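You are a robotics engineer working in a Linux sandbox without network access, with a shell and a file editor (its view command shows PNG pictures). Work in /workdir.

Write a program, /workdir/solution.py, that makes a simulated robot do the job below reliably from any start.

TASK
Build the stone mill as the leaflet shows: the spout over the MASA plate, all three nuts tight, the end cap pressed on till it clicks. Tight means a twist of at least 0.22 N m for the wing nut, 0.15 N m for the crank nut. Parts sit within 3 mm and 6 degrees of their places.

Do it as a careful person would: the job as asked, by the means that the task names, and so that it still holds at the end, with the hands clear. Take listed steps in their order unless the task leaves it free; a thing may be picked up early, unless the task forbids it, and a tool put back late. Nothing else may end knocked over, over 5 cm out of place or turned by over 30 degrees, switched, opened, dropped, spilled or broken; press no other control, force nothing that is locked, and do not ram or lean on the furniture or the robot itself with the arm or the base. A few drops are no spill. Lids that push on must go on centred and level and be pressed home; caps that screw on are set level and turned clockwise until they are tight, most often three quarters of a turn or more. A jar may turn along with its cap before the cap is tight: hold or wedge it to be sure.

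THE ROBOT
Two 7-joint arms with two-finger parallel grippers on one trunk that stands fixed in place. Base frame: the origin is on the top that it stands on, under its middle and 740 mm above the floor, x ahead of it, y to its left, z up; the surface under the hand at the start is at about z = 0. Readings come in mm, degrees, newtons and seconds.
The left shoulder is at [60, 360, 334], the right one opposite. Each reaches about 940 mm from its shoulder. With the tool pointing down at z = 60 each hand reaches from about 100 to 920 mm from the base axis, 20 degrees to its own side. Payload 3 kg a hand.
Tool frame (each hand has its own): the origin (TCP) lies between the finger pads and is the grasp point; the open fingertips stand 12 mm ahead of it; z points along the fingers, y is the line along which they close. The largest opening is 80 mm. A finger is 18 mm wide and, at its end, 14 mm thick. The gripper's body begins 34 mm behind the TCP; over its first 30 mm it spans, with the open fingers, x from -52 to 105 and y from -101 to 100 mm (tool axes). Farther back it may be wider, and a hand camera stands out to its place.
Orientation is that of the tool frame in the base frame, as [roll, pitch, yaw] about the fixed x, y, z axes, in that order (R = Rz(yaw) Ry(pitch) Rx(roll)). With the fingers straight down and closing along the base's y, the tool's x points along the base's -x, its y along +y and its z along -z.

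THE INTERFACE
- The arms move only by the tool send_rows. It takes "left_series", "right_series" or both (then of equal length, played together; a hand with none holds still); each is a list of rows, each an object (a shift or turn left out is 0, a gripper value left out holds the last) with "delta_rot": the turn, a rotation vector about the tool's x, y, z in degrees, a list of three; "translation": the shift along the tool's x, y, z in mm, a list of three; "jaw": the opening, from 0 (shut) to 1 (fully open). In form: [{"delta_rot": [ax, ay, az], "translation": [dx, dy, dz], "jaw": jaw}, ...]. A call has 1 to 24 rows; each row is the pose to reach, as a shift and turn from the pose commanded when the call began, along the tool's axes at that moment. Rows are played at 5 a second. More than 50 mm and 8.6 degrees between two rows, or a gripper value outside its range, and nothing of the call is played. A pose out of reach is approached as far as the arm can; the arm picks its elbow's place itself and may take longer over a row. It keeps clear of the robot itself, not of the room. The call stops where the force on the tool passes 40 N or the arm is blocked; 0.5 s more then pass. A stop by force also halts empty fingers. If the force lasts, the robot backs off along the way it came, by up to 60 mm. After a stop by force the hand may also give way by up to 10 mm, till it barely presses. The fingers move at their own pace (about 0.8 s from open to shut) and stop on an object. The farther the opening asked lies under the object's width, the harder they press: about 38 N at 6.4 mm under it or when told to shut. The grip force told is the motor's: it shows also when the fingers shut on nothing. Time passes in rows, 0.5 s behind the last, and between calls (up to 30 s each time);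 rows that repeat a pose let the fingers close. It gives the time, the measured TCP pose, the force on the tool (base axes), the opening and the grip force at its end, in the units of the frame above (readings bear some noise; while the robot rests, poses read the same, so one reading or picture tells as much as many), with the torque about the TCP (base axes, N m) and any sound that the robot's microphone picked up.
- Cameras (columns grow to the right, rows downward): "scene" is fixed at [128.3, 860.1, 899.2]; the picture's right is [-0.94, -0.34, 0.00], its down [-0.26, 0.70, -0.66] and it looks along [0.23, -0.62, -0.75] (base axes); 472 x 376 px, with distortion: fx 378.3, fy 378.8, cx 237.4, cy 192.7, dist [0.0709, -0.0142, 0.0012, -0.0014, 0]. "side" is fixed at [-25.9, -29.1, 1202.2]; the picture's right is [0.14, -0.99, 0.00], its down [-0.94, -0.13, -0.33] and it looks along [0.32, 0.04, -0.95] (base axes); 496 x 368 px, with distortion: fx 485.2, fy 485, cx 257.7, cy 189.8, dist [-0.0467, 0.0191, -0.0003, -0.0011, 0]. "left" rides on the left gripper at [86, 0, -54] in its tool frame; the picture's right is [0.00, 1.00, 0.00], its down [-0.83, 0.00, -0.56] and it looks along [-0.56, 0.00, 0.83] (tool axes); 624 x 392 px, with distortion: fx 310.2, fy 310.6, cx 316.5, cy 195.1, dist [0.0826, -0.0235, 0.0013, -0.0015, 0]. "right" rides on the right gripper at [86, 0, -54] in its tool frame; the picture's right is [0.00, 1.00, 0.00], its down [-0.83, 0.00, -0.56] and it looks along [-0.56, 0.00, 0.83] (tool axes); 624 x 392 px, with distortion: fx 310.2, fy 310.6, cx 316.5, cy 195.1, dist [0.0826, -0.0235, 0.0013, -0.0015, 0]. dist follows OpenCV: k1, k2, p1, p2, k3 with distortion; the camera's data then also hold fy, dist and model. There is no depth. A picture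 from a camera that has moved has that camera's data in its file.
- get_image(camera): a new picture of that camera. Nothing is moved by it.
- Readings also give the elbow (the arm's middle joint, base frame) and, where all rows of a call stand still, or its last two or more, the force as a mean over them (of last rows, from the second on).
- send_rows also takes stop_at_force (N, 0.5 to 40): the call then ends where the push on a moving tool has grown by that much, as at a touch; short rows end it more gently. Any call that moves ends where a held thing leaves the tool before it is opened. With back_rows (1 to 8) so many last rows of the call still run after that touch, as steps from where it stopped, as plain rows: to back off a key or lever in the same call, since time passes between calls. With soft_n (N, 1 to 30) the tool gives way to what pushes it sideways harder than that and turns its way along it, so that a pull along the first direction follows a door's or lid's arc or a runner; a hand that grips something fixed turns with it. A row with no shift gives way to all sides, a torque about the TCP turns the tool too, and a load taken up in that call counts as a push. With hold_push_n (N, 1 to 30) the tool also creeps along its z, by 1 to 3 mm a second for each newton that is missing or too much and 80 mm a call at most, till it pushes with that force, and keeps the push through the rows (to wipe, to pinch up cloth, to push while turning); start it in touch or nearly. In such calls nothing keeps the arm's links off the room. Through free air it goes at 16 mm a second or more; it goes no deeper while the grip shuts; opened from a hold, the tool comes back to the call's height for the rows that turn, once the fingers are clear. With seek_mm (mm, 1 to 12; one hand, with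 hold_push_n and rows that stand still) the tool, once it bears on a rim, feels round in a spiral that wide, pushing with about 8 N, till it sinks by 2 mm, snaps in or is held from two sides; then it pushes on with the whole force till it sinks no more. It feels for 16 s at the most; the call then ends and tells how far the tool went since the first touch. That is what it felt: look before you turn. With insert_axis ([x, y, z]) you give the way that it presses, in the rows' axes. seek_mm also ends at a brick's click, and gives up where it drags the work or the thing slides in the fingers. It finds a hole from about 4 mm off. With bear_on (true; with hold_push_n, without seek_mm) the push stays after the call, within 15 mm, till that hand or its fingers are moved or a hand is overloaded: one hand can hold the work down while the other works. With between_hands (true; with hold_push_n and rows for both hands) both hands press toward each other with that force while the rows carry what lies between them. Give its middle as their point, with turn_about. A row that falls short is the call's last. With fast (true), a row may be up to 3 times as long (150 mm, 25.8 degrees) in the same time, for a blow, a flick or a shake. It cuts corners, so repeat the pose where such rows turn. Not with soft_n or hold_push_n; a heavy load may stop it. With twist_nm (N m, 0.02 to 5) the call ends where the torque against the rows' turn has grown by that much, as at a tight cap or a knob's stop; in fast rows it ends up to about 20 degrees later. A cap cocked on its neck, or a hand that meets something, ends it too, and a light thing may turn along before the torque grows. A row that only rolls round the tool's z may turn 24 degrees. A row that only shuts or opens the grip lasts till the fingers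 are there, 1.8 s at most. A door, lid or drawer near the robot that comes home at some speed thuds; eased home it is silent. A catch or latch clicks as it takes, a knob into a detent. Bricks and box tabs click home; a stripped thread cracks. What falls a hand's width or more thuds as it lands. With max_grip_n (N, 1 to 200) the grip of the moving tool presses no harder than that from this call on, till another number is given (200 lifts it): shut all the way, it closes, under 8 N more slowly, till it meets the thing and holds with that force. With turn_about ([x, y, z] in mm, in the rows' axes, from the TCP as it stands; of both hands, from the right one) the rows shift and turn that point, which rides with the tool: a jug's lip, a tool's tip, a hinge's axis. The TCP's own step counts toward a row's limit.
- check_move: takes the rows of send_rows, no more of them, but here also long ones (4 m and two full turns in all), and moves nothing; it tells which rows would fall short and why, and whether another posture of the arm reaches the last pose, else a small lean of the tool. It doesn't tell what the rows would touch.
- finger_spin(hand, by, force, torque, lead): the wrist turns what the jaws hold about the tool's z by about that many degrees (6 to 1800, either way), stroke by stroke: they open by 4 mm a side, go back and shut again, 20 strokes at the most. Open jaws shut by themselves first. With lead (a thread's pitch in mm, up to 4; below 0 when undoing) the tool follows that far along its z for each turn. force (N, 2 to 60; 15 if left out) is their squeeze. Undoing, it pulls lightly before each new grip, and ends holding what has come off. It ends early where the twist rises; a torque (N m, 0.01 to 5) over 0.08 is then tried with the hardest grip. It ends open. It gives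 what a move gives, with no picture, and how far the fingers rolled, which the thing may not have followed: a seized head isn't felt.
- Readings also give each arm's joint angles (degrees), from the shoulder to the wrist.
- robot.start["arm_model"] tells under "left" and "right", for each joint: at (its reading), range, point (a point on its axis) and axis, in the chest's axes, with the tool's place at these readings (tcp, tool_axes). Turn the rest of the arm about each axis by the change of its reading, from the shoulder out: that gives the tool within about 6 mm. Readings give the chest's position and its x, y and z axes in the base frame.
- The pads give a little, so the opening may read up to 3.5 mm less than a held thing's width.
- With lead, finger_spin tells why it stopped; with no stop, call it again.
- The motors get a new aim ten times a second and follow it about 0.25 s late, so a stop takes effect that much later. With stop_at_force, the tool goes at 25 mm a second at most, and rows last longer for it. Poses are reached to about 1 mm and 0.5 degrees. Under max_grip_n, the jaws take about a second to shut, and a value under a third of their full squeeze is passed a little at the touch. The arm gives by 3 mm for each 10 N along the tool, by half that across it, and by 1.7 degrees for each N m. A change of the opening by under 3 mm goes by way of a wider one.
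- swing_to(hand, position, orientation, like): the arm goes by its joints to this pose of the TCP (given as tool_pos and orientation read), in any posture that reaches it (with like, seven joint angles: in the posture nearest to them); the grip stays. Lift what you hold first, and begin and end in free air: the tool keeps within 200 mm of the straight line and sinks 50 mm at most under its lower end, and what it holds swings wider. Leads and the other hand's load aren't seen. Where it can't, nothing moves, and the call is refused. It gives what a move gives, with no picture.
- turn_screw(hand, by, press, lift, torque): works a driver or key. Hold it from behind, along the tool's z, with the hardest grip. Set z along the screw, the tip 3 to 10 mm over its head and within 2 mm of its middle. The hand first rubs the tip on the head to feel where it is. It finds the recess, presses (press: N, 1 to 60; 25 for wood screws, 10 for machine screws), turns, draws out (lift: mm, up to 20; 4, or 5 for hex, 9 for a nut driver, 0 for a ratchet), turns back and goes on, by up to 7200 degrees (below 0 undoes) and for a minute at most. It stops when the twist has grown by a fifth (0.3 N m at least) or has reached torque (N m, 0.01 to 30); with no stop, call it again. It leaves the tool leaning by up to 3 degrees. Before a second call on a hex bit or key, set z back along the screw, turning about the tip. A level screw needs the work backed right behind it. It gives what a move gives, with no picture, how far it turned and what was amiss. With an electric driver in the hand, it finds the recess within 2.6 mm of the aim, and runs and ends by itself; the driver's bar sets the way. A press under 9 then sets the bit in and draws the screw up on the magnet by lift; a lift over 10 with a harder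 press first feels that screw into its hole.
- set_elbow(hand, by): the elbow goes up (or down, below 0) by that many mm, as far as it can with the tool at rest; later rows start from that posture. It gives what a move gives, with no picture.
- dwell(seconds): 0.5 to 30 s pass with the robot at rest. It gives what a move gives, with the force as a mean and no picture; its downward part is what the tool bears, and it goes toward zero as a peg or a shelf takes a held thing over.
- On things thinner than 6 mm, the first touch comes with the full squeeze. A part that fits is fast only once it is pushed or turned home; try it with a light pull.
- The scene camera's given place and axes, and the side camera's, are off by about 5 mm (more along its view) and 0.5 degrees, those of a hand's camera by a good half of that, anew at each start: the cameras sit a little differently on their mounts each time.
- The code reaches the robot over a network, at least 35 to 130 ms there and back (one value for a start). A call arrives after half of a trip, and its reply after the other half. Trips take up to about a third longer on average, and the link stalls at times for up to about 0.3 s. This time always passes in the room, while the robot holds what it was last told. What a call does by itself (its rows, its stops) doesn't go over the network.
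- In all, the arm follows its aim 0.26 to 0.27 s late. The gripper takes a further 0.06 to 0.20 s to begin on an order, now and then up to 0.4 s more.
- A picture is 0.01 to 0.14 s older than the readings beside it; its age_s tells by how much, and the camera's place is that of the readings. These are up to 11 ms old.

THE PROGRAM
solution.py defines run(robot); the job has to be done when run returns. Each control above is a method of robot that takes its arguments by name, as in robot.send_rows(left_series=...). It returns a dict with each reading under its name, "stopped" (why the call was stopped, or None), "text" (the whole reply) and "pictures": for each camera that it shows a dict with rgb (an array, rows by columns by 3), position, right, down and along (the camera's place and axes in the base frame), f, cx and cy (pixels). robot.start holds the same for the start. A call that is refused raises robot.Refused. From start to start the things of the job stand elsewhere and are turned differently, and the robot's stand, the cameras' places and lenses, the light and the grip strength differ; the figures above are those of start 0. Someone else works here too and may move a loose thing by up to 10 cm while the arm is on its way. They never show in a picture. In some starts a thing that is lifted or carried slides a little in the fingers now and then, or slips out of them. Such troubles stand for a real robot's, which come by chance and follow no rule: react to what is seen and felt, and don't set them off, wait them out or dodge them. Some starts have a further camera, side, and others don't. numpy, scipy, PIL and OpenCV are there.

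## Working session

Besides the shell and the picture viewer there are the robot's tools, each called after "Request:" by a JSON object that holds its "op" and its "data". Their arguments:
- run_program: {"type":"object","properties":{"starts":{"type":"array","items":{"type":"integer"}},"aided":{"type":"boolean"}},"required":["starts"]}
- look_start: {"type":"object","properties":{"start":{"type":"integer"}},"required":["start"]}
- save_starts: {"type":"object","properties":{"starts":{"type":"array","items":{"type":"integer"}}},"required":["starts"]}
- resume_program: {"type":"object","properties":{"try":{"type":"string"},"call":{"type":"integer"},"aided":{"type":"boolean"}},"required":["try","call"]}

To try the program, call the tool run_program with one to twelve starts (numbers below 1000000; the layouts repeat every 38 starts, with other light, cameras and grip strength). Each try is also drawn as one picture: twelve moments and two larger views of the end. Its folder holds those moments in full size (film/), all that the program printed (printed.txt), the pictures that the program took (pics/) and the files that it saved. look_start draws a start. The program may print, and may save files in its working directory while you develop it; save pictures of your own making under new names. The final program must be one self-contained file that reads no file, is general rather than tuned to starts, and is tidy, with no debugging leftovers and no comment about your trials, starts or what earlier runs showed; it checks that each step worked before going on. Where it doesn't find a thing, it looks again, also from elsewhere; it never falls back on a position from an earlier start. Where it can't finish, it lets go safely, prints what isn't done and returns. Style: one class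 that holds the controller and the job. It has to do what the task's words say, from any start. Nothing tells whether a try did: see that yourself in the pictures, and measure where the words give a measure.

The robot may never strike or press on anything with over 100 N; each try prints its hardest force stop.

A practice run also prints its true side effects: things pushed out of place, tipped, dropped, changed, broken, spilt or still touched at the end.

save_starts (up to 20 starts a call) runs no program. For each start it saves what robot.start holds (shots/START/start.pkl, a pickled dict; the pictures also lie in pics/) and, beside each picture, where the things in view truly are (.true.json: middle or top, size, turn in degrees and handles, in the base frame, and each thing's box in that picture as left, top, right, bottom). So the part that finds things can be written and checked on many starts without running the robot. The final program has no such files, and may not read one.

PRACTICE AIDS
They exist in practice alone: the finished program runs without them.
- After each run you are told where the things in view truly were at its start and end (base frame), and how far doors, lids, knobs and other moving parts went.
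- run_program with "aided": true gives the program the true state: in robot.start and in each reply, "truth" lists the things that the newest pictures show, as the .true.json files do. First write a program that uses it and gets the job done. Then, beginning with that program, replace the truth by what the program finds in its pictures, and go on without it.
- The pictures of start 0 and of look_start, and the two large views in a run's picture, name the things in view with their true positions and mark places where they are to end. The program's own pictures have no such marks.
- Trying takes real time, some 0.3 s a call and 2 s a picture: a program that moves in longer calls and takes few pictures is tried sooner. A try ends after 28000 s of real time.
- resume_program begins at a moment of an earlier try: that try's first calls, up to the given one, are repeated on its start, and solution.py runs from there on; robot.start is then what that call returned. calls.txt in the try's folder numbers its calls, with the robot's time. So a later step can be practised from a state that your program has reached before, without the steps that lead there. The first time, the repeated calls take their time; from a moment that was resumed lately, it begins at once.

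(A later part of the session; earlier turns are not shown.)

```bash
cd /workdir; cat src/n_see.py
```

```text
    # ------------------------------------------------------------ finding the mill and its parts

    def look_from_above(self, hands, point, height, elevations=(90, 78, 66)):
        """A list with a view of the point, as near to the height and the first elevation as an arm gets; or an empty one."""
        ways = np.array(list(product((1, 1.3), elevations, range(0, 360, 30))))
        poses = np.array([viewpoint(point, far * height / np.sin(np.radians(steep)), steep, bearing) for far, steep, bearing in ways])
        screens = self.stand + [body for body in self.fixtures.values() if body[0] is not UNSEEN]
        clear = [unhidden(np.array([point], float) + (0, 0, 3), (pose @ MOUNT)[:3, 3], screens)[0] for pose in poses]
        costs = 3 * ways[:, 0] + np.abs(elevations[0] - ways[:, 1]) / 12 + np.where(clear, 0, 20)
        hand = self.reach(hands, poses, costs)
        return [self.look(hand)] if hand else []

    def sweep(self, xs, ys, height):
        """Views of the table from above these places, which are counted from the base."""
        spots = [self.base[:3, 3] + (x, y, 0) for k, y in enumerate(ys) for x in xs[::1 if k % 2 else -1]]
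        divide = np.clip(50, min(spot[1] for spot in spots) + 1, max(spot[1] for spot in spots) - 1)
        return [view for spot in spots for view in self.look_from_above([self.HANDS[int(spot[1] < divide)]], spot, height)]

    def mask(self, views, bodies=()):
        """Marks the pixels of each view that show neither the robot nor the wall nor the bodies."""
        for view in views:
            hidden = covered(view, finger_bodies(view.tool, view.opening) + self.stand + list(bodies))
            view.open = ~hidden & (table_points(view)[..., 0] < self.wall - 2)

    def survey(self):
        """Finds the base, the room round it and all the parts."""
        self.fixtures["unseen"] = (UNSEEN, np.eye(4))
        self.park("right")
        views = []
        for hand, spot in (("left", (350, 300, 0)), ("right", (350, -50, 0)), ("left", (400, 550, 0)), ("right", (400, -300, 0))):
            if self.base is None:
                views += self.look_from_above([hand], spot, 520)
                self.base = self.find_base(views)
        if self.base is None:
            raise Trouble("the mill's base is nowhere to be seen")
        views += self.sweep((-170, 130), (460, 230, 0, -230, -460), 440)
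        self.study(views)
        del self.fixtures["unseen"]
        for _ in range(3):
            views += [view for part in self.unproven() for view in self.inspect(part)]
            self.find_parts(self.missing(), views)
        self.map_clutter(views)

    def study(self, views):
        found = self.find_base(views)
        self.base = self.base if found is None else found
        self.calibrate(views)
        self.wall = 1000.0
        self.mask(views)
        self.base = max((self.base, self.base @ turn(z=180)), key=lambda pose: self.plate_contrast(views, pose))
        self.fixtures["base"] = (BASE, self.base)
        self.find_room(views)
        self.find_parts(self.missing(), views)
        self.map_clutter(views)

    def unproven(self):
        return sorted((part for part in self.parts.values() if part.pose is not None and not part.proven),
                      key=lambda part: -part.pose[1, 3])

    def inspect(self, part):
        """Looks at the part from close by, and forgets its place if it isn't there."""
        middle = apply(part.pose, part.shape.middle)
        height = 190 + 0.3 * norm(part.shape.high - part.shape.low)
        views = self.look_from_above(self.HANDS, middle, height, (74, 86, 62, 50))
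        part.proven = not views or self.refit(part, views, True) > 0.19
        if not part.proven:
            part.mistaken.append(middle)
            part.pose = None
        return views

    def refit(self, part, views, anew=False):
        """Fits a part on the table to the views and returns its score; anew also tries its other turns."""
        self.mask(views, self.bodies([part.name]))
        seeds = [part.pose]
        if anew and part.sort == "spindle":
            middle = shift(*apply(part.pose, part.shape.middle))
            seeds = [middle @ turn(z=angle) @ inv(middle) @ part.pose @ shift(z=z) for angle in SIDES for z in (-12, 0, 12)]
        elif anew and part.kind.period and not part.kind.outline_period:
            seeds = [part.pose @ turn(z=angle) for angle in range(0, part.kind.period, 10)]
        others = self.bodies([part.name])
        pose, support = max((fit_pose(views, part.shape, seed, ON_TABLE, (9, 5, 2.5, 1.5), others) for seed in seeds), key=lambda fit: fit[1])
        part.support, part.agreement = support, overlap(views, part.shape, pose, part.kind.colours)
        part.pose = pose
        return support * part.agreement

    def missing(self):
        return [part for part in self.parts.values() if part.pose is None]

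    def find_base(self, views):
        self.mask(views)
        grid = table_grid((150, 620), (-500, 800))
        evidence = level_map(views, [share_of(tints_of(view), (BOARD, RED)) for view in views], grid, 18)[0]
        fits = []
        for pose in likely_places(evidence, grid, BASE, np.eye(4), 180, 5):
            pose = shift(*pose[:3, 3]) @ turn(z=wrap(yaw_of(pose), 180))
            fits += [fit_pose([view], BASE, pose, ON_TABLE, (9, 5, 2.5, 1.5)) for view in best_views(views, pose[:3, 3], 2)]
        pose, support = max(fits, key=lambda fit: fit[1], default=(None, 0))
        return pose if support > 0.3 else None

    def calibrate(self, views):
        """Finds how each camera really sits on its hand, from the finger pads and from the base."""
        merged = [pad_view([view for view in views if view.hand == hand]) for hand in self.HANDS]
        pads = [(view, points, tangents, 4 * weights) for view in merged
                for points, tangents, weights in [pad_edges(view.opening)]]
        self.mount = {view.hand: rough_mount(view) for view in merged}
        for _ in range(2):
            for view in views:
                view.camera = view.told @ self.mount[view.hand]
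            sights = [(view, *seen_edges(view, BASE, inv(view.camera) @ self.base, finger_bodies(view.tool, view.opening)))
                      for view in views]
            sights = [sight for sight in sights if len(sight[1]) > 150]

            def trial(values):
                mounts = {hand: self.mount[hand] @ twist(six) for hand, six in zip(self.HANDS, values[3:].reshape(2, 6))}
                return mounts, self.base @ shift(*values[:2]) @ turn(z=values[2])

            def seen_as(values):
                mounts, base = trial(values)
                return ([inv(sight[0].told @ mounts[sight[0].hand]) @ base for sight in sights]
                        + [inv(MOUNT @ mounts[hand]) for hand in self.HANDS])

            spread = [3, 3, 3] + [2, 2, 2, 0.5, 0.5, 0.5] * 2
            self.mount, self.base = trial(fit_edges(sights + pads, seen_as, spread, (4, 2.5, 1.5))[0])
        for view in views:
            view.camera = view.told @ self.mount[view.hand]

    def plate_contrast(self, views, pose):
        """How much yellower the middle of the base's front is than its ends, if the base has this pose."""
        contrasts = [0.0]
        spots = apply(pose, [[(-85, y + k, z) for k in range(-24, 25, 6) for z in (5, 9, 13)] for y in (0, -75, 75)])
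        for view in views:
            pixels, eye = pixels_of(view, spots), apply(inv(pose), view.camera[:3, 3])
            if eye[0] < -110 and in_picture(view, pixels).all() and sample(view.open.astype(np.float32), pixels).min() > 0.5:
                tints = sample(tints_of(view), pixels).mean(1)
                contrasts.append((tints[1:] - tints[0])[:, :2].sum(1).min())
        return max(contrasts)

    def find_room(self, views):
        """Finds the wall and the leaflet."""
        grid = table_grid((self.base[0, 3] + 60, 950), (self.base[1, 3] - 600, self.base[1, 3] + 600))
        for view in views:
            view.bare = cv2.erode((bare_table(view) & view.open).astype(np.float32), np.ones((3, 3)))
        taken = not_bare(views, grid)[0]
        self.wall = np.percentile(np.where(taken, 0, grid[..., 0]).max(0), 70) + 3
        taken = np.where(grid[..., 0] < self.wall - 4, taken, 0.5).astype(np.float32)
        fits = [fit_pose(best_views(views, pose[:3, 3], 6), LEAFLET, pose, ON_TABLE)
                for pose in likely_places(taken, grid, LEAFLET, turn(z=-16), 33, 4)]
        if fits:
            self.fixtures["leaflet"] = (LEAFLET, max(fits, key=lambda fit: fit[1])[0])

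    def candidates(self, name, views, grid, allowed):
        """Poses on the table at which the views may show this kind of part, with their scores, the best first."""
        sort = KINDS[name]
        evidence = level_map(views, [share_of(tints_of(view), sort.colours) for view in views], grid, sort.level)[0]
        poses = likely_places(evidence, grid, sort.shape, sort.rest, sort.outline_period, 10, allowed)
        if name in ("spindle", "crank"):
            poses += [shift(*middle) @ turn(z=180) @ shift(*-middle) @ pose
                      for pose in poses[:3] for middle in [apply(pose, sort.shape.middle)]]
        rough = [(pose, best_views(views, apply(pose, sort.shape.middle), 4)) for pose in poses]
        rough = sorted(((overlap(near, sort.shape, pose, sort.colours), pose, near) for pose, near in rough),
                       key=lambda entry: -entry[0])
        found = []
        for agreement, pose, near in rough[:5]:
            if agreement > 0.5 * rough[0][0]:
                pose, support = fit_pose(near, sort.shape, pose, ON_TABLE, (4, 2.5, 1.5))
                found.append(Record(kind=name, pose=pose, support=support, agreement=overlap(near, sort.shape, pose, sort.colours)))
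                found[-1].score = support * found[-1].agreement
        return sorted(found, key=lambda entry: -entry.score)

    def find_parts(self, parts, views, around=None):
        """Gives the parts the poses that suit the views best, the large ones first; it searches around a point if given."""
        if around is None:
            grid = table_grid((-60, self.wall), self.base[1, 3] + np.array([-700, 700]))
        else:
            grid = table_grid(around[0] + np.array([-240, 240]), around[1] + np.array([-240, 240]))
        for large in (True, False):
            wanted = [part for part in parts if (norm(part.shape.high - part.shape.low) > 100) == large]
            self.mask(views, [body for body in self.bodies() if body[0] is not UNSEEN])
            allowed = large or ~large_patches(views, grid)
            found = [entry for sort in dict.fromkeys(part.sort for part in wanted)
                     for entry in self.candidates(sort, views, grid, allowed)]
            for entry in sorted(found, key=lambda entry: -entry.score):
                part = next((part for part in wanted if part.sort == entry.kind and part.pose is None), None)
                if part and entry.score > 0.12 and not self.taken(part, entry.pose):
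                    part.pose, part.score = entry.pose, entry.score

    def taken(self, part, pose):
        """Whether the part would share its place with a known one, or lie where it was not found before."""
        middle = apply(pose, part.shape.middle)
        for other in self.parts.values():
            if other.pose is not None and other is not part and not other.seated:
                for a, here, b, there in ((part, pose, other, other.pose), (other, other.pose, part, pose)):
                    spot = apply(inv(there) @ here, a.shape.middle)
                    if norm((spot - b.shape.middle)[:2] / (b.shape.high - b.shape.low)[:2]) < 0.5 and b.sort != "spindle":
                        return True
        return any(norm(middle - place) < 12 for place in part.mistaken)

    def map_clutter(self, views, cell=6.0):
        """Maps whatever else stands on the table, from where it hides the table top."""
        grid = table_grid((-60, self.wall - 8), self.base[1, 3] + np.array([-800, 800]), cell)
        self.mask(views)
        for view in views:
            known = covered(view, [body for body in self.bodies() if body[0] is not UNSEEN] + self.stand, 5)
            bare = (bare_table(view) & view.open) | known
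            view.bare = cv2.erode(cv2.medianBlur(bare.astype(np.float32), 3), np.ones((5, 5)))
        table = np.zeros(grid.shape[:2], np.uint8)
        spots = np.argwhere(ndimage.binary_opening(~not_bare(views, grid)[0], iterations=4))
        cv2.fillConvexPoly(table, cv2.convexHull(spots[:, ::-1].astype(np.int32)), 1)
        filled = np.zeros(table.shape + (36,), bool)
        for k in range(int(110 / cell)):
            filled[..., k] = np.all(not_bare(views, grid + (0, 0, k * cell)), 0)
        filled &= ndimage.binary_erosion(table, iterations=4)[..., None]
        filled &= ndimage.binary_dilation(filled[..., 1:4].all(2), iterations=6)[..., None]
        filled = np.maximum.accumulate(filled[..., ::-1], 2)[..., ::-1]
        distances = np.minimum(ndimage.distance_transform_edt(~filled) * cell - cell / 2, 100) if filled.any() else filled + 100.0
        self.clutter = Record(corner=grid[0, 0], cell=cell, distances=distances)

    def new_part(self, name):
        sort = name if name in KINDS else name.split(" ", 1)[1]
        return Record(name=name, sort=sort, kind=KINDS[sort], shape=KINDS[sort].shape, pose=None, seated=False, proven=False, relays=0, mistaken=[])
```

```bash
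cd /workdir; cat src/o_plan.py src/p_steps.py src/q_work.py
```

```text
    # ------------------------------------------------------------ choosing a hand and a grasp

    def grasp_gaps(self, part, poses, tools, openings, rise):
        """The room that the hand has on its way up from each tool pose, with the part left at each pose."""
        seated = [other for other in self.parts.values() if other.seated and other is not part]
        near = [(other.shape, other.pose) for other in seated]
        loose = self.bodies([other.name for other in seated + [part]]) + self.stand
        itself, back = [(part.shape, np.eye(4))], inv(poses)
        gap = np.full(len(tools), 40.0)
        for height in np.linspace(0, rise, int(rise / 20) + 2):
            rows = np.flatnonzero(gap > 0)
            if not len(rows):
                break
            placed = raised(tools[rows], height)
            local, fingers = back[rows] @ placed, placed_fingers(placed, openings[rows])
            snug = np.min([body_distance(near, fingers, 10), fingers[..., 2],
                           body_distance(itself, placed_fingers(local, openings[rows]), 10)], 0) - FINGER_BALLS[:, 3]
            gap[rows] = np.min([gap[rows], 100 * snug.min(1), self.gaps(fingers, FINGER_BALLS[:, 3], loose, -50),
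                                self.gaps(placed_balls(placed, HAND_BALLS), HAND_BALLS[:, 3], near + loose),
                                (body_distance(itself, placed_balls(local, HAND_BALLS), 60) - HAND_BALLS[:, 3]).min(1) + 3], 0)
        return gap

    def stations(self, part, poses, grasps, rise):
        """How hard it is for each hand to come down on the part at each pose with each grasp, and its joints above."""
        poses, size = np.array(poses), (2, len(poses), len(grasps))
        tools = (poses[:, None] @ np.array([grasp.pose for grasp in grasps])).reshape(-1, 4, 4)
        _, first, same = np.unique(np.round(tools.reshape(-1, 16) * 100 + 0.123), True, True, axis=0)
        openings = np.array([grasp.opening for grasp in grasps])[first % len(grasps)]
        gap = self.grasp_gaps(part, poses[first // len(grasps)], tools[first], openings, rise)
        roomy = np.flatnonzero(gap > 2)
        joints, costs = np.zeros((2, len(first), 7)), np.full((2, len(first)), np.inf)
        chains = np.stack([raised(tools[first[roomy]], height) for height in np.linspace(rise, 0, int(rise / 70) + 2)], 1)
        for k, hand in enumerate(self.HANDS if len(roomy) else ()):
            joints[k, roomy], costs[k, roomy] = self.postures(hand, chains)
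        costs += (np.clip(14 - gap, 0, 20) / 7) ** 2
        return Record(poses=poses, grasps=grasps, costs=costs[:, same].reshape(size), joints=joints[:, same].reshape(*size, 7))

    @staticmethod
    def handiest(stations, count):
        """The same stations with only the grasps that suit them best."""
        costs = stations.costs.min((0, 1)) + [grasp.cost for grasp in stations.grasps]
        keep = [k for k in np.argsort(costs)[:count] if np.isfinite(costs[k])]
        return Record(poses=stations.poses, grasps=[stations.grasps[k] for k in keep],
                      costs=stations.costs[:, :, keep], joints=stations.joints[:, :, keep])

    @staticmethod
    def transfer_costs(starts, ends):
        """The cost of each transfer, by hand, pose at the start, pose at the end and grasp."""
        swivel = np.abs(starts.joints[:, :, None] - ends.joints[:, None])[..., [2, 4]].sum(-1) / 150
        return starts.costs[:, :, None] + ends.costs[:, None] + swivel + [grasp.cost for grasp in starts.grasps]

    def best_transfer(self, starts, ends, costs, final):
        h, _, i, k = np.unravel_index(costs.argmin(), costs.shape)
        return Record(hand=self.HANDS[h], grasp=starts.grasps[k], pose=ends.poses[i], cost=costs.min(), final=final,
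                      pick_joints=starts.joints[h, 0, k], place_joints=ends.joints[h, i, k])

    @staticmethod
    def pick_rise(part):
        return max(60.0, apply(part.pose, part.kind.balls[:, :3])[:, 2].max() + 15)

    def seat_stations(self, part, step):
        ends = self.handiest(self.stations(part, step.poses, [g for g in part.kind.grasps if g.exact], step.rise), 300)
        if not ends.grasps:
            raise Trouble(f"no hand can reach the seat of the {part.name}")
        return ends

    def plan_direct(self, part, ends):
        starts = self.stations(part, [part.pose], ends.grasps, self.pick_rise(part))
        return self.best_transfer(starts, ends, self.transfer_costs(starts, ends), True)

    def free_poses(self, part):
        """Poses on the open table in which the part can be put down, in groups by place, the handiest first."""
        spots = table_grid((160, 600), (self.base[1, 3] - 500, self.base[1, 3] + 440), 25).reshape(-1, 3)
        yaws = range(0, part.kind.outline_period or part.kind.period or 1, 15 if part.kind.period == 90 else 30)
        poses = np.array([[shift(*spot) @ turn(z=yaw) @ part.kind.rest for yaw in yaws] for spot in spots])
        balls = part.kind.balls[::max(1, len(part.kind.balls) // 40)]
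        bodies = self.bodies([part.name]) + self.stand + [(KEEP_FREE, self.base)]
        room = self.gaps(placed_balls(poses.reshape(-1, 4, 4), balls), balls[:, 3] + 20, bodies, -500).reshape(len(spots), -1)
        costs = np.hypot(spots[:, 0] - 400, (spots[:, 1] - part.pose[1, 3] / 2) / 2) / 150 - room.max(1) / 15
        chosen = []
        for k in np.argsort(costs):
            if room[k].max() > 0 and all(norm(spots[k] - spots[other]) > 90 for other in chosen):
                chosen.append(k)
        return [poses[k, room[k] > 0] for k in chosen[:10]]

    def plan_relay(self, part, ends):
        """The best transfer to a spot on the table from which the seat can be reached; its cost is that of both ways."""
        starts = self.handiest(self.stations(part, [part.pose], part.kind.grasps, self.pick_rise(part)), 12)
        ends, best = self.handiest(ends, 16), Record(cost=np.inf)
        for tried, poses in enumerate(self.free_poses(part) if starts.grasps else ()):
            onward = self.transfer_costs(self.stations(part, poses, ends.grasps, self.pick_rise(part)), ends).min((0, 2, 3))
            for k in np.argsort(onward)[:3]:
                if onward[k] < best.cost:
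                    spots = self.stations(part, like_poses(poses[k], part.kind), starts.grasps, 40)
                    relay = self.best_transfer(starts, spots, self.transfer_costs(starts, spots) + onward[k], False)
                    best = min(best, relay, key=lambda transfer: transfer.cost)
            if best.cost < starts.costs.min() + ends.costs.min() + 4 + tried:
                break
        return best

    def plan_transfer(self, part, step):
        """The best way to take the part to its seat, or else to a spot from which there is one."""
        ends = self.seat_stations(part, step)
        best = self.plan_direct(part, ends)
        if best.cost > ends.costs.min() + 6 + 6 * part.relays:
            relay = self.plan_relay(part, ends)
            best = relay if relay.cost + 3 < best.cost else best
        if np.isinf(best.cost):
            raise Trouble(f"no hand can take hold of the {part.name}")
        return best

    # ------------------------------------------------------------ where each part belongs

    def step_for(self, part):
        """The poses in which the part is seated, and how far above them it is still clear of its mate."""
        name, mill = part.sort, self.base
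        spindle, crank = self.parts["spindle"], self.parts["crank"]
        axis = shift(*mill[:2, 3]) @ turn(z=yaw_of(spindle.pose)) if spindle.seated else mill
        top = SPINDLE_FOOT + SPINDLE.high[2]
        if name == "wing nut":
            taken = [other.pose[:3, 3] for other in self.parts.values() if other.sort == name and other.seated]
            posts = [mill @ shift(0, y, 152) for y in (POST_Y, -POST_Y)]
            seats, entry = [post for post in posts if all(norm(post[:3, 3] - place) > 50 for place in taken)], 165
        elif name in ("grip", "end cap"):
            pin = crank.pose @ shift(-CRANK_ARM)
            seats, entry = [pin @ shift(z=9.7 if name == "grip" else 65)], pin[2, 3] + CRANK.high[2]
        else:
            frame, height, entry = {
                "trough": (mill, 18, 34), "bed stone": (mill, 21.5, 42), "spindle": (mill, SPINDLE_FOOT, 52),
                "runner stone": (axis, 51.5, top), "feed worm": (axis, 61.5, top), "hopper": (mill, 79.5, top),
                "bridge": (mill @ turn(z=90), 140, top), "bush": (mill, 140, top), "crank": (axis, SPINDLE_FOOT + 162, top),
                "crank nut": (mill, SPINDLE_FOOT + 180, top)}[name]
            seats = [raised(frame, height)]
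        period = {"spindle": 5, "crank": 90, "wing nut": 15}.get(name, part.kind.period or 15)
        short = {"runner stone": 7, "feed worm": 6}.get(name, 0)
        return Record(poses=[seat @ shift(z=short) @ turn(z=angle) for seat in seats for angle in range(0, 360, period)],
                      short=short, entry=entry, rise=entry + 14 - seats[0][2, 3] - short)

    # ------------------------------------------------------------ taking and putting

    def held_body(self, view):
        load = self.load[view.hand]
        return [(load.part.shape, view.tool @ load.pose)] if load else []

    def localise(self, view):
        """Corrects the view's and the tool's pose by where the mill shows in the view."""
        bodies = [(BASE, self.base)] + [(part.shape, part.pose) for part in self.parts.values()
                                        if part.seated and part.sort in ("trough", "bed stone", "bridge")]
        screens = self.bodies() + self.held_body(view) + finger_bodies(view.tool, view.opening)
        sights = [(view, *seen_edges(view, shape, inv(view.camera) @ pose, [body for body in screens if body[1] is not pose]))
                  for shape, pose in bodies]
        poses, pivot = np.array([pose for _, pose in bodies]), shift(*view.tool[:3, 3])

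        def drift(values):
            return pivot @ twist(values) @ inv(pivot)

        values, support = fit_edges(sights, lambda six: inv(view.camera) @ drift(six) @ poses,
                                    (1, 1, 1, 0.15, 0.15, 0.15), (5, 3, 2, 1.5))
        self.note("drift", values, support)
        view.camera, view.tool = inv(drift(values)) @ view.camera, inv(drift(values)) @ view.tool
        self.bias[view.hand] = inv(view.reading) @ view.tool

    def note(self, *what):
        pass

    def fit_held(self, view, pose, reaches):
        """The held part's pose in the tool's frame that suits the view best, and its support."""
        part = self.load[view.hand].part
        fitted, support = fit_pose([view], part.shape, view.tool @ pose, (2, 0.5, 2, 1.5, 4, 1.5), reaches, pivot=view.tool)
        return inv(view.tool) @ fitted, support

    def check_hold(self, view):
        """Follows the held part where it has slid in the fingers."""
        load = self.load[view.hand]
        seen, support = self.fit_held(view, load.seen, (8, 5, 2.5, 1.5))
        self.note("slid", untwist(seen @ inv(load.seen)), support, load.support)
        load.pose, load.seen = seen @ inv(load.seen) @ load.pose, seen

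    def pick(self, part, move):
        hand, grasp = move.hand, move.grasp
        self.set_jaws(hand, grasp.opening)
        self.travel(hand, move.pick_joints)
        rise, before = self.pick_rise(part), part.pose
        score = self.refit(part, [self.look(hand)])
        self.note("hover fit", untwist(inv(before) @ part.pose), score)
        goal = part.pose @ grasp.pose
        self.glide(hand, raised(goal, rise))
        stopped = self.glide(hand, goal, 8, stop_at_force=6)
        self.settle(hand, goal, stop_at_force=6)
        self.set_jaws(hand, 0)
        view, before = self.look(hand), part.pose
        score = self.refit(part, [view])
        self.note("closed fit", untwist(inv(before) @ part.pose), score, self.opening(hand), grasp.width)
        load = self.load[hand] = Record(part=part, pose=inv(view.tool) @ part.pose, grasp=grasp, opening=self.opening(hand))
        load.seen, load.support = self.fit_held(view, load.pose, (2.5, 1.5))
        self.note("grasp", untwist(load.pose @ grasp.pose), untwist(load.seen @ inv(load.pose)))
        self.glide(hand, raised(self.tool(hand), rise), 12)

    def holding(self, hand, pose):
        """The tool pose that puts the held part at this pose."""
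        return pose @ inv(self.load[hand].pose)

    def release(self, hand, rise):
        load = self.load[hand]
        load.part.pose = self.tool(hand) @ load.pose
        self.set_jaws(hand, load.grasp.opening)
        self.load[hand] = None
        self.glide(hand, raised(self.tool(hand), rise), 15)

    def put_down(self, part, move):
        hand = move.hand
        self.travel(hand, move.place_joints)
        self.check_hold(self.look(hand))
        self.glide(hand, self.holding(hand, raised(move.pose, 12)), 15)
        self.glide(hand, self.holding(hand, raised(move.pose, -1.5)), 1.5, stop_at_force=3)
        self.release(hand, self.pick_rise(Record(pose=move.pose, kind=part.kind)))
        part.pose = move.pose
        part.relays += 1
        score = self.refit(part, [self.look(hand)])
        self.note("put down", untwist(inv(move.pose) @ part.pose), score)

    def sight_mate(self, part, view):
        """Fits the lean and turn of what the held part is to go on."""
        spindle, crank = self.parts["spindle"], self.parts["crank"]
        if crank.seated:
            mate, spread = crank, (0.5, 0.5, 0.3, 0.7, 0.7, 10)
        elif spindle.seated:
            mate, spread = spindle, (0.3, 0.3, 0.1, 1.5, 1.5, 5)
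        else:
            return
        before = mate.pose
        mate.pose, support = fit_pose([view], mate.shape, mate.pose, spread, (12, 6, 3, 1.5),
                                      self.bodies([mate.name]) + self.held_body(view))
        self.note("mate", untwist(inv(before) @ mate.pose), untwist(inv(self.base) @ mate.pose), support)

    def lower(self, hand, pose, pace, force):
        """Lowers the held part toward a pose until it meets something; returns how far above it the part stays."""
        self.glide(hand, self.holding(hand, pose), pace, stop_at_force=force)
        return (self.tool(hand) @ self.load[hand].pose)[2, 3] - pose[2, 3]

    def seek(self, hand, width, force):
        down = -self.tool(hand)[2, :3]
        return self.play(hand, [np.eye(4)] * 4, hold_push_n=force, seek_mm=width, insert_axis=down.tolist())

    def seat(self, part, move):
        hand = move.hand
        self.travel(hand, move.place_joints)
        for _ in range(2):
            view = self.look(hand)
            self.localise(view)
            self.check_hold(view)
            self.sight_mate(part, view)
            step = self.step_for(part)
            seat = min(step.poses, key=lambda pose: norm(untwist(inv(move.pose) @ pose)))
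            above = step.entry + 4 - seat[2, 3]
            self.glide(hand, self.holding(hand, seat @ shift(z=above)), 10)
            self.settle(hand, self.holding(hand, seat @ shift(z=above)), 0.2)
        for _ in range(4):
            left = self.lower(hand, seat @ shift(z=-2), 2, 6) - 2
            self.note("left", left)
            if left < 1.5:
                break
            self.seek(hand, 3, 10)
        self.note("seated at", untwist(inv(self.base) @ self.tool(hand) @ self.load[hand].pose))
        return step, seat

    def finish(self, part, move, step, seat):
        hand = move.hand
        self.release(hand, step.rise)
        part.pose, part.seated = raised(part.pose, -step.short), True
        view = self.look(hand)
        self.localise(view)
        pose, support = fit_pose([view], part.shape, part.pose, (1.5, 1.5, 1.5, 1, 1, 3), others=self.bodies([part.name]))
        self.note("lies at", untwist(inv(self.base) @ pose), support)
        part.pose = pose

    def fit_part(self, part):
        while True:
            move = self.plan_transfer(part, self.step_for(part))
            self.note("plan", part.name, move.hand, move.final, move.cost, untwist(move.grasp.pose @ DOWN))
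            self.pick(part, move)
            if move.final:
                break
            self.put_down(part, move)
        self.finish(part, move, *self.seat(part, move))

    def hold_cost(self, part):
        starts = self.stations(part, [part.pose], part.kind.grasps, self.pick_rise(part))
        return (starts.costs + [grasp.cost for grasp in starts.grasps]).min()

    def make_room(self):
        """Moves aside those parts which the growing mill would put out of reach."""
        places, later = [part.pose for part in self.parts.values()], []
        for part in self.parts.values():
            step = self.step_for(part)
            if norm(apply(part.pose, part.shape.middle)[:2] - self.base[:2, 3]) < 300 and part.sort != "trough":
                ends = self.seat_stations(part, step)
                cost = self.plan_direct(part, ends).cost - ends.costs.min() if part.sort == "spindle" else self.hold_cost(part)
                later.append((part, ends, cost))
            part.pose, part.seated = raised(step.poses[0], -step.short), True
        for part, place in zip(self.parts.values(), places):
            part.pose, part.seated = place, False
        for part, ends, cost in later:
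            self.note("room", part.name, cost, self.hold_cost(part))
            if cost > max(self.hold_cost(part) + 2, 5):
                move = self.plan_relay(part, ends)
                if np.isfinite(move.cost):
                    self.pick(part, move)
                    self.put_down(part, move)
```

```bash
cd /workdir; cat src/d_vision.py; cat dev/hook_base.py dev/h5.py dev/lg.py dev/mk.sh dev/build.py
```

```text
# ---------------------------------------------------------------- pictures and edges

FINGER = solid(loft([(-36, 20, 9, 12, 0), (-24, 18, 9, 11.5, 0), (-6, 7.5, 8.5, 10, 0), (12, 7, 8, 9.5, 0)]))
OPPONENT = np.array([[0.3, 0.5, 0.2], [0.9, -0.9, 0.0], [0.4, 0.4, -0.8]], np.float32)


def make_view(picture, opening):
    """A picture with its lens, and the camera's pose as it is told."""
    told = shift(*picture["position"])
    told[:3, :3] = Rotation.from_matrix(np.c_[picture["right"], picture["down"], picture["along"]]).as_matrix()
    rgb = np.ascontiguousarray(picture["rgb"][..., :3])
    return Record(rgb=rgb, told=told, camera=told, tool=told @ inv(MOUNT), opening=opening, tints=None,
                  tones=cv2.GaussianBlur(rgb.astype(np.float32) @ OPPONENT.T, (0, 0), 0.6),
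                  focal=np.array([picture["f"], picture.get("fy", picture["f"])], float),
                  centre=np.array([picture["cx"], picture["cy"]], float),
                  lens=np.array(picture.get("dist", np.zeros(5)), float))


def project(view, points):
    """Pixels of points given in the camera's frame."""
    flat = np.clip(points[..., :2] / np.maximum(points[..., 2:], 1), -1.6, 1.6)
    x, y = flat[..., 0], flat[..., 1]
    k1, k2, p1, p2, k3 = view.lens
    r = np.minimum(x * x + y * y, 2)
    gain = 1 + r * (k1 + r * (k2 + r * k3))
    bent = np.stack([x * gain + 2 * p1 * x * y + p2 * (r + 2 * x * x),
                     y * gain + 2 * p2 * x * y + p1 * (r + 2 * y * y)], -1)
    return bent * view.focal + view.centre


def pixels_of(view, points):
    return project(view, apply(inv(view.camera), points))


def rays_of(view, pixels):
    matrix = np.array([[view.focal[0], 0, view.centre[0]], [0, view.focal[1], view.centre[1]], [0, 0, 1]])
    flat = cv2.undistortPoints(np.asarray(pixels, float).reshape(-1, 1, 2), matrix, view.lens)[:, 0]
    return np.c_[flat, np.ones(len(flat))] @ view.camera[:3, :3].T


def on_level(view, pixels, height):
    """Where the pixels' rays meet the level plane at this height."""
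    rays, eye = rays_of(view, pixels), view.camera[:3, 3]
    return eye + rays * ((height - eye[2]) / np.minimum(rays[:, 2:], -1e-3))


def table_points(view):
    """Where each pixel's ray meets the level of the table top."""
    height, width = view.rgb.shape[:2]
    pixels = np.stack(np.meshgrid(np.arange(1.5, width, 4), np.arange(1.5, height, 4)), -1)
    return cv2.resize(on_level(view, pixels, 0).reshape(*pixels.shape[:2], 3), (width, height))


def in_picture(view, pixels, border=3):
    size = np.array(view.rgb.shape[1::-1])
    return ((pixels > border) & (pixels < size - 1 - border)).all(-1)


def sample(image, pixels):
    """The image's values at pixels (n, m, 2)."""
    maps = pixels.astype(np.float32)
    return cv2.remap(image, maps[..., 0], maps[..., 1], cv2.INTER_LINEAR, borderMode=cv2.BORDER_REPLICATE)


def finger_bodies(tool, opening):
    return [(FINGER, tool @ turn(z=angle) @ shift(opening / 2)) for angle in (90, -90)]


def outline(piece, section, spacing):
    """Points round one section of a loft, with their tangents."""
    z, x, hx, hy, r = section
    if hx == hy == 0:
        angle = np.linspace(0, 2 * np.pi, max(12, int(2 * np.pi * r / spacing)), endpoint=False) + 0.05
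        c, s = np.cos(angle), np.sin(angle)
        return np.c_[x + r * c, piece.y + r * s, 0 * c + z], np.c_[-s, c, 0 * c]
    sides = [line((x - hx, piece.y + k * (hy + r), z), (x + hx, piece.y + k * (hy + r), z), spacing) for k in (-1, 1)]
    sides += [line((x + k * (hx + r), piece.y - hy, z), (x + k * (hx + r), piece.y + hy, z), spacing) for k in (-1, 1)]
    return tuple(np.vstack(part) for part in zip(*sides))


def line(start, end, spacing):
    start, end = np.array(start, float), np.array(end, float)
    count = max(1, int(round(norm(end - start) / spacing)))
    shares = (np.arange(count)[:, None] + 0.5) / count
    return start + shares * (end - start), np.tile(unit(end - start), (count, 1))


def creases(shape):
    """The shape's sharp edges: points, tangents, the normals of both faces and the inner angle."""
    if shape.edges is None:
        pieces = []
        for piece in shape.lofts:
            spacing = np.clip(piece.sections[:, 2:].max() / 8, 1.2, 5)
            pieces += [outline(piece, section, spacing) for section in piece.sections]
            if not piece.sections[:, 4].any():
                for a, b in product((-1, 1), repeat=2):
                    corners = [(x + a * hx, piece.y + b * hy, z) for z, x, hx, hy, _ in piece.sections]
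                    pieces += [line(p, q, spacing) for p, q in zip(corners, corners[1:])]
        points, tangents = (np.vstack(part) for part in zip(*pieces))
        across = unit(np.cross(tangents, (0.31, 0.57, 0.76)))
        basis = np.stack([across, np.cross(tangents, across)], 1)

        def direction(angle):
            return np.stack([np.cos(angle), np.sin(angle)], -1) @ basis

        angles = np.arange(60) * np.pi / 30
        inside = distance(shape, points[:, None] + 0.25 * direction(angles[None])) < 0
        begins = inside & ~np.roll(inside, 1, 1)
        first, span = angles[begins.argmax(1)] - np.pi / 60, inside.mean(1) * 2 * np.pi
        normals = direction(np.c_[first - np.pi / 2, first + span + np.pi / 2])
        keep = (begins.sum(1) == 1) & (np.abs(span - np.pi) > 0.15)
        shape.edges = points[keep], tangents[keep], normals[keep], np.degrees(span[keep])
    return shape.edges


def contours(shape, eye):
    """Points, tangents and normals where the round sides turn away from the eye."""
    found = [np.zeros((3, 0, 3))]
    for piece in shape.lofts:
        if piece.hole or piece.sections[:, 2:4].any():
            continue
        for (z0, x, _, _, r0), (z1, _, _, _, r1) in zip(piece.sections, piece.sections[1:]):
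            z, r = line((z0, r0, 0), (z1, r1, 0), np.clip((z1 - z0) / 14, 1.2, 4))[0].T[:2]
            slope, dx, dy = (r1 - r0) / (z1 - z0), eye[0] - x, eye[1] - piece.y
            cosine = (r0 + slope * (eye[2] - z0)) / max(np.hypot(dx, dy), 1e-6)
            for side in (-1, 1) * bool(abs(cosine) < 1):
                angle = np.arctan2(dy, dx) + side * np.arccos(cosine)
                c, s, ones = np.cos(angle), np.sin(angle), np.ones((len(z), 1))
                found.append(np.array([np.c_[x + r * c, piece.y + r * s, z], ones * unit(np.array([slope * c, slope * s, 1])),
                                       ones * unit(np.array([c, s, -slope]))]))
    points, tangents, normals = np.concatenate(found, 1)
    keep = distance(shape, points + 0.2 * normals) > 0.05
    keep &= distance(shape, points - 0.2 * normals) < 0
    return points[keep], tangents[keep], normals[keep]


def unhidden(points, eye, bodies):
    """Which points the eye sees past the bodies."""
    rays, ranges = unit(eye - points), norm(eye - points, axis=1)
    clear = np.ones(len(points), bool)
    for shape, pose in bodies:
        origin, ray = (points - pose[:3, 3]) @ pose[:3, :3], rays @ pose[:3, :3]
        ends = (np.array([shape.low, shape.high])[:, None] - origin) / np.where(np.abs(ray) < 1e-9, 1e-9, ray)
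        gone, last = np.maximum(ends.min(0).max(1), 0.6), np.minimum(ends.max(0).min(1), ranges)
        for _ in range(40):
            going = np.flatnonzero(clear & (gone < last))
            if not len(going):
                break
            gap = distance(shape, origin[going] + gone[going, None] * ray[going])
            clear[going[gap < 0]] = False
            gone[going] += np.maximum(gap, 1.2)
    return clear


def seen_edges(view, shape, seen_as, others=()):
    """Points, tangents and weights of the edges that show of a shape at this pose in the camera's frame."""
    eye = inv(seen_as)[:3, 3]
    points, tangents, normals, inner = creases(shape)
    facing = (normals * unit(eye - points)[:, None]).sum(-1) > 0.03
    sharpness = np.clip((np.abs(inner - 180) - 25) / 65, 0, 1)
    weights = np.where(inner < 180, np.where(facing.all(1), 0.7 * sharpness, facing.any(1)),
                       0.3 * sharpness * facing.all(1))
    weights = weights * np.where(points[:, 2] < shape.low[2] + 0.1, 0.5, 1)
    more_points, more_tangents, more_normals = contours(shape, eye)
    outward = np.vstack([unit(normals.sum(1)), more_normals])
    points, tangents = np.vstack([points, more_points]), np.vstack([tangents, more_tangents])
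    weights = np.r_[weights, np.ones(len(more_points))]
    weights *= np.minimum(1.3 * norm(np.cross(tangents, unit(eye - points)), axis=1), 1)
    keep = (weights > 0.1) & in_picture(view, project(view, apply(seen_as, points)))
    back = inv(view.camera @ seen_as)
    bodies = [(shape, np.eye(4))] + [(other, back @ pose) for other, pose in others]
    keep[keep] = unhidden(points[keep] + 0.3 * outward[keep], eye, bodies)
    return points[keep], tangents[keep], weights[keep]


def edge_pixels(view, points, tangents, seen_as):
    """Pixels of edge points and the unit normals of the edges in the picture."""
    pixels = project(view, apply(seen_as, points))
    along = unit(project(view, apply(seen_as, points + 0.1 * tangents)) - pixels)
    return pixels, along[..., ::-1] * (1, -1)


def edge_profiles(view, pixels, normals, reach):
    """Offsets along the normals, and how strong an edge of that direction lies at each."""
    offsets = np.arange(-reach - 1, reach + 1.01, 0.5)
    spots = pixels[:, None] + offsets[:, None] * normals[:, None]
    before, middle, after = (sample(view.tones, spots + k * normals[:, None, ::-1] * (1, -1)) for k in (-1, 0, 1))
    tones = (before + middle + after) / 3
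    level = ndimage.uniform_filter1d(tones[..., 0], 9, axis=1)[:, 1:-1] + 25
    across = norm(tones[:, 2:] - tones[:, :-2], axis=2)
    return offsets[1:-1], np.maximum(across - 0.25 * norm(after - before, axis=2)[:, 1:-1], 0) / level


def nearest_edges(view, pixels, normals, reach):
    """For each pixel the offset of the likeliest edge within reach, and its strength from 0 to 1."""
    offsets, strength = edge_profiles(view, pixels, normals, reach)
    left, middle, right = strength[:, :-2], strength[:, 1:-1], strength[:, 2:]
    merit = middle ** 2 / (middle ** 2 + 0.04 ** 2) * (middle >= left) * (middle > right)
    best = (merit * (middle + 0.1) ** 0.3 * np.exp(-(offsets[1:-1] / (0.8 * reach)) ** 2)).argmax(1)
    a, b, c, merit = (values[np.arange(len(best)), best] for values in (left, middle, right, merit))
    return offsets[1:-1][best] + 0.25 * np.clip((c - a) / np.maximum(2 * b - a - c, 1e-6), -1, 1), merit


def fit_edges(sights, seen_as, spread, reaches=(6, 4, 2.5, 1.5)):
    """Finds the values that lay edges best onto pictures.

    sights holds (view, edge points, tangents, weights); seen_as(values) gives each sight's pose in its
    camera's frame. The values start at zero and are expected within spread. Returns them with the
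    share of each sight's edges that is borne out.
    """
    spread = np.array(spread, float)
    values = np.zeros(len(spread))
    used = [k for k, sight in enumerate(sights) if len(sight[1])]

    def match(reach):
        poses = seen_as(values)
        for k in used:
            view, points, tangents, weights = sights[k]
            pixels, normals = edge_pixels(view, points, tangents, poses[k])
            offsets, merit = nearest_edges(view, pixels, normals, reach)
            yield k, pixels + offsets[:, None] * normals, normals, weights * merit, offsets

    for reach in np.repeat(reaches, 2) if used else ():
        matches = list(match(reach))

        def misses(trial):
            poses = seen_as(trial)
            return np.concatenate([((project(sights[k][0], apply(poses[k], sights[k][1])) - found) * normals).sum(1)
                                   for k, found, normals, _, _ in matches])

        trust = np.concatenate([m[3] for m in matches])
        miss = misses(values)
        slopes = np.array([misses(values + 0.01 * step) - miss for step in np.eye(len(values))]).T / 0.01
        change = np.zeros(len(values))
        for _ in range(5):
            weight = 0.25 * trust / (1 + ((miss + slopes @ change) / (0.3 * reach)) ** 2) ** 2
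            change = -np.linalg.solve(slopes.T @ (weight[:, None] * slopes) + np.diag(spread ** -2.0),
                                      slopes.T @ (weight * miss) + values / spread ** 2)
        values = values + change
    support = np.zeros(len(sights))
    for k, _, _, trust, offsets in match(2):
        support[k] = (trust * np.exp(-(offsets / 0.9) ** 2)).sum() / (sights[k][3].sum() + 1)
    return values, support


def viewpoint(target, away, elevation=90.0, bearing=0.0):
    """The tool pose whose camera looks at the target from so far away, facing along the bearing."""
    facing = turn(z=bearing) @ turn(y=elevation - 55.77) @ DOWN @ MOUNT
    facing[:3, 3] = np.array(target) - away * facing[:3, 2]
    return facing @ inv(MOUNT)


import pickle,time,os,json,sys,traceback
np.set_printoptions(precision=1,suppress=True,linewidth=200)
LOG=open('log.txt','w') if os.path.basename(os.getcwd())!='workdir' else sys.stdout
def log(*a):print(*a,file=LOG,flush=True)
KEYS=('mount','bias','base','parts','fixtures','wall','clutter','load','extra')
class Dev(MillBuilder):
    nv=0;nc=0;tag='';extra=None
    def call(self,control,**a):
        t=time.time();h=a.get('hand') or ('left' if 'left_series' in a else 'right');t0=self.state['t']
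        try:r=super().call(control,**a)
        except self.robot.Refused as e:
            log('  REFUSED',control,e);raise
        self.nc+=1;s=self.state
        x={k:v for k,v in a.items() if 'series' not in k and k not in('hand','position','orientation','like')}
        if control=='swing_to':x=f"like{np.array(a['like'])} q{self.joints(h)}"
        if control=='send_rows':r0=a[h+'_series'];x=f"n{len(r0)} {np.array(r0[-1]['translation'])}{np.array(r0[-1]['delta_rot'])} {x or ''}"
        tx=' '.join(l for l in r['text'].split('\n') if not any(l.startswith(k) for k in('left_','right_','chest','t: ','stopped (')))
        log(f"  #{self.nc} {s['t']:.1f} {control[:5]} {h[0]} {x or ''} -> {s[h+'_tool_pos']} {s[h+'_orientation']} F{s[h+'_force']} M{s[h+'_moment']} o{s[h+'_opening']} g{s[h+'_grip_force']} {r['stopped'] or ''} {tx[:400]}")
        return r
    def look(self,hand):
        v=super().look(hand);self.nc+=1
        v.tag=self.tag+'-'+sys._getframe(1).f_code.co_name
        d={k:x for k,x in vars(v).items() if k!='tones'};d['rgb']=cv2.imencode('.png',v.rgb)[1]
        d['world']={n:(p.pose,p.seated) for n,p in self.parts.items()};d['load']={h:l and (l.part.name,l.pose) for h,l in self.load.items()};d['base']=self.base
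        pickle.dump(d,open(f'v{self.nc:03d}_{v.tag.replace(" ","")}.pkl','wb'));log(f'  #{self.nc} look',hand,v.tag)
        return v
    def save(self,name):
        pickle.dump({'nc':self.nc,**{k:getattr(self,k) for k in KEYS}},open(f'ck_{name.replace(" ","")}.pkl','wb'));log('CHECKPOINT',name,self.nc)
    def restore(self,f):
        d=pickle.load(open(f,'rb'))
        for k,v in d.items():setattr(self,k,v)
        for p in self.parts.values():
            for k,v in vars(self.new_part(p.name)).items():
                if k in('kind','shape') or not hasattr(p,k):setattr(p,k,v)
    def inspect(self,part):
        self.tag=part.name;r=super().inspect(part);log('INSPECT',part.name,part.proven,f'{part.support:.2f} {part.agreement:.2f}',None if part.pose is None else (part.pose[:2,3],round(yaw_of(part.pose),1)));return r
    def note(self,*a):log('   ',*[np.round(x,2).tolist() if isinstance(x,(np.ndarray,float,np.floating)) else x for x in a])
    def fit_part(self,part):
        self.tag=part.name;log('PART',part.name);super().fit_part(part);self.save(part.name)
def run(robot):
    b=Dev(robot)
    try:
        b.survey();b.save('survey');b.tag='room';b.make_room();b.save('room')
        for n in ORDER[:8]:b.fit_part(b.parts[n])
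    except Exception:log(traceback.format_exc());print('ERR')
import sys,re,glob
f=glob.glob(f'/workdir/runs/{sys.argv[1]}*/log.txt')[0];a=sys.argv[2] if len(sys.argv)>2 else '';b=sys.argv[3] if len(sys.argv)>3 else None
full=len(sys.argv)>4
on=not a;n=0
for l in open(f):
    if not on and a in l:on=True
    elif on and b and b in l:break
    if not on:continue
    l=l.rstrip()
    if ' swing ' in l and 'stopped' not in l:n+=1;continue
    if n:print(f'  ({n} swings)');n=0
    if ' look ' in l:l=' '.join(l.split()[:2])
    l=re.sub(r'stopped \(\w+ hand\): ','STOP ',l).replace('(the readings are from after the stop); the commanded pose is now the measured one','').replace('send_ ','').replace("'stop_at_force'",'saf')
    l=re.sub(r'\s+',' ',l).replace('[ ','[').replace(', ',' ')
    if not full:
        if l.startswith(' #') and 'look' not in l and 'STOP' not in l and 'seek' not in l and 'spin' not in l and 'finge' not in l:continue
        if ' look' in l:continue
    print(l[:330])
#!/bin/bash
cd /workdir; cat dev/hook_base.py $1 > dev/_h.py; python3 dev/build.py dev/_h.py; python3 -c "import solution"; date
import glob,sys
src=''.join(open(f).read() for f in sorted(glob.glob('/workdir/src/*.py')))
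open('/workdir/dev/mill.py','w').write(src)
if len(sys.argv)>1:
    extra=open(sys.argv[1]).read() if sys.argv[1]!='final' else ''
    open('/workdir/solution.py','w').write(src+extra)
```

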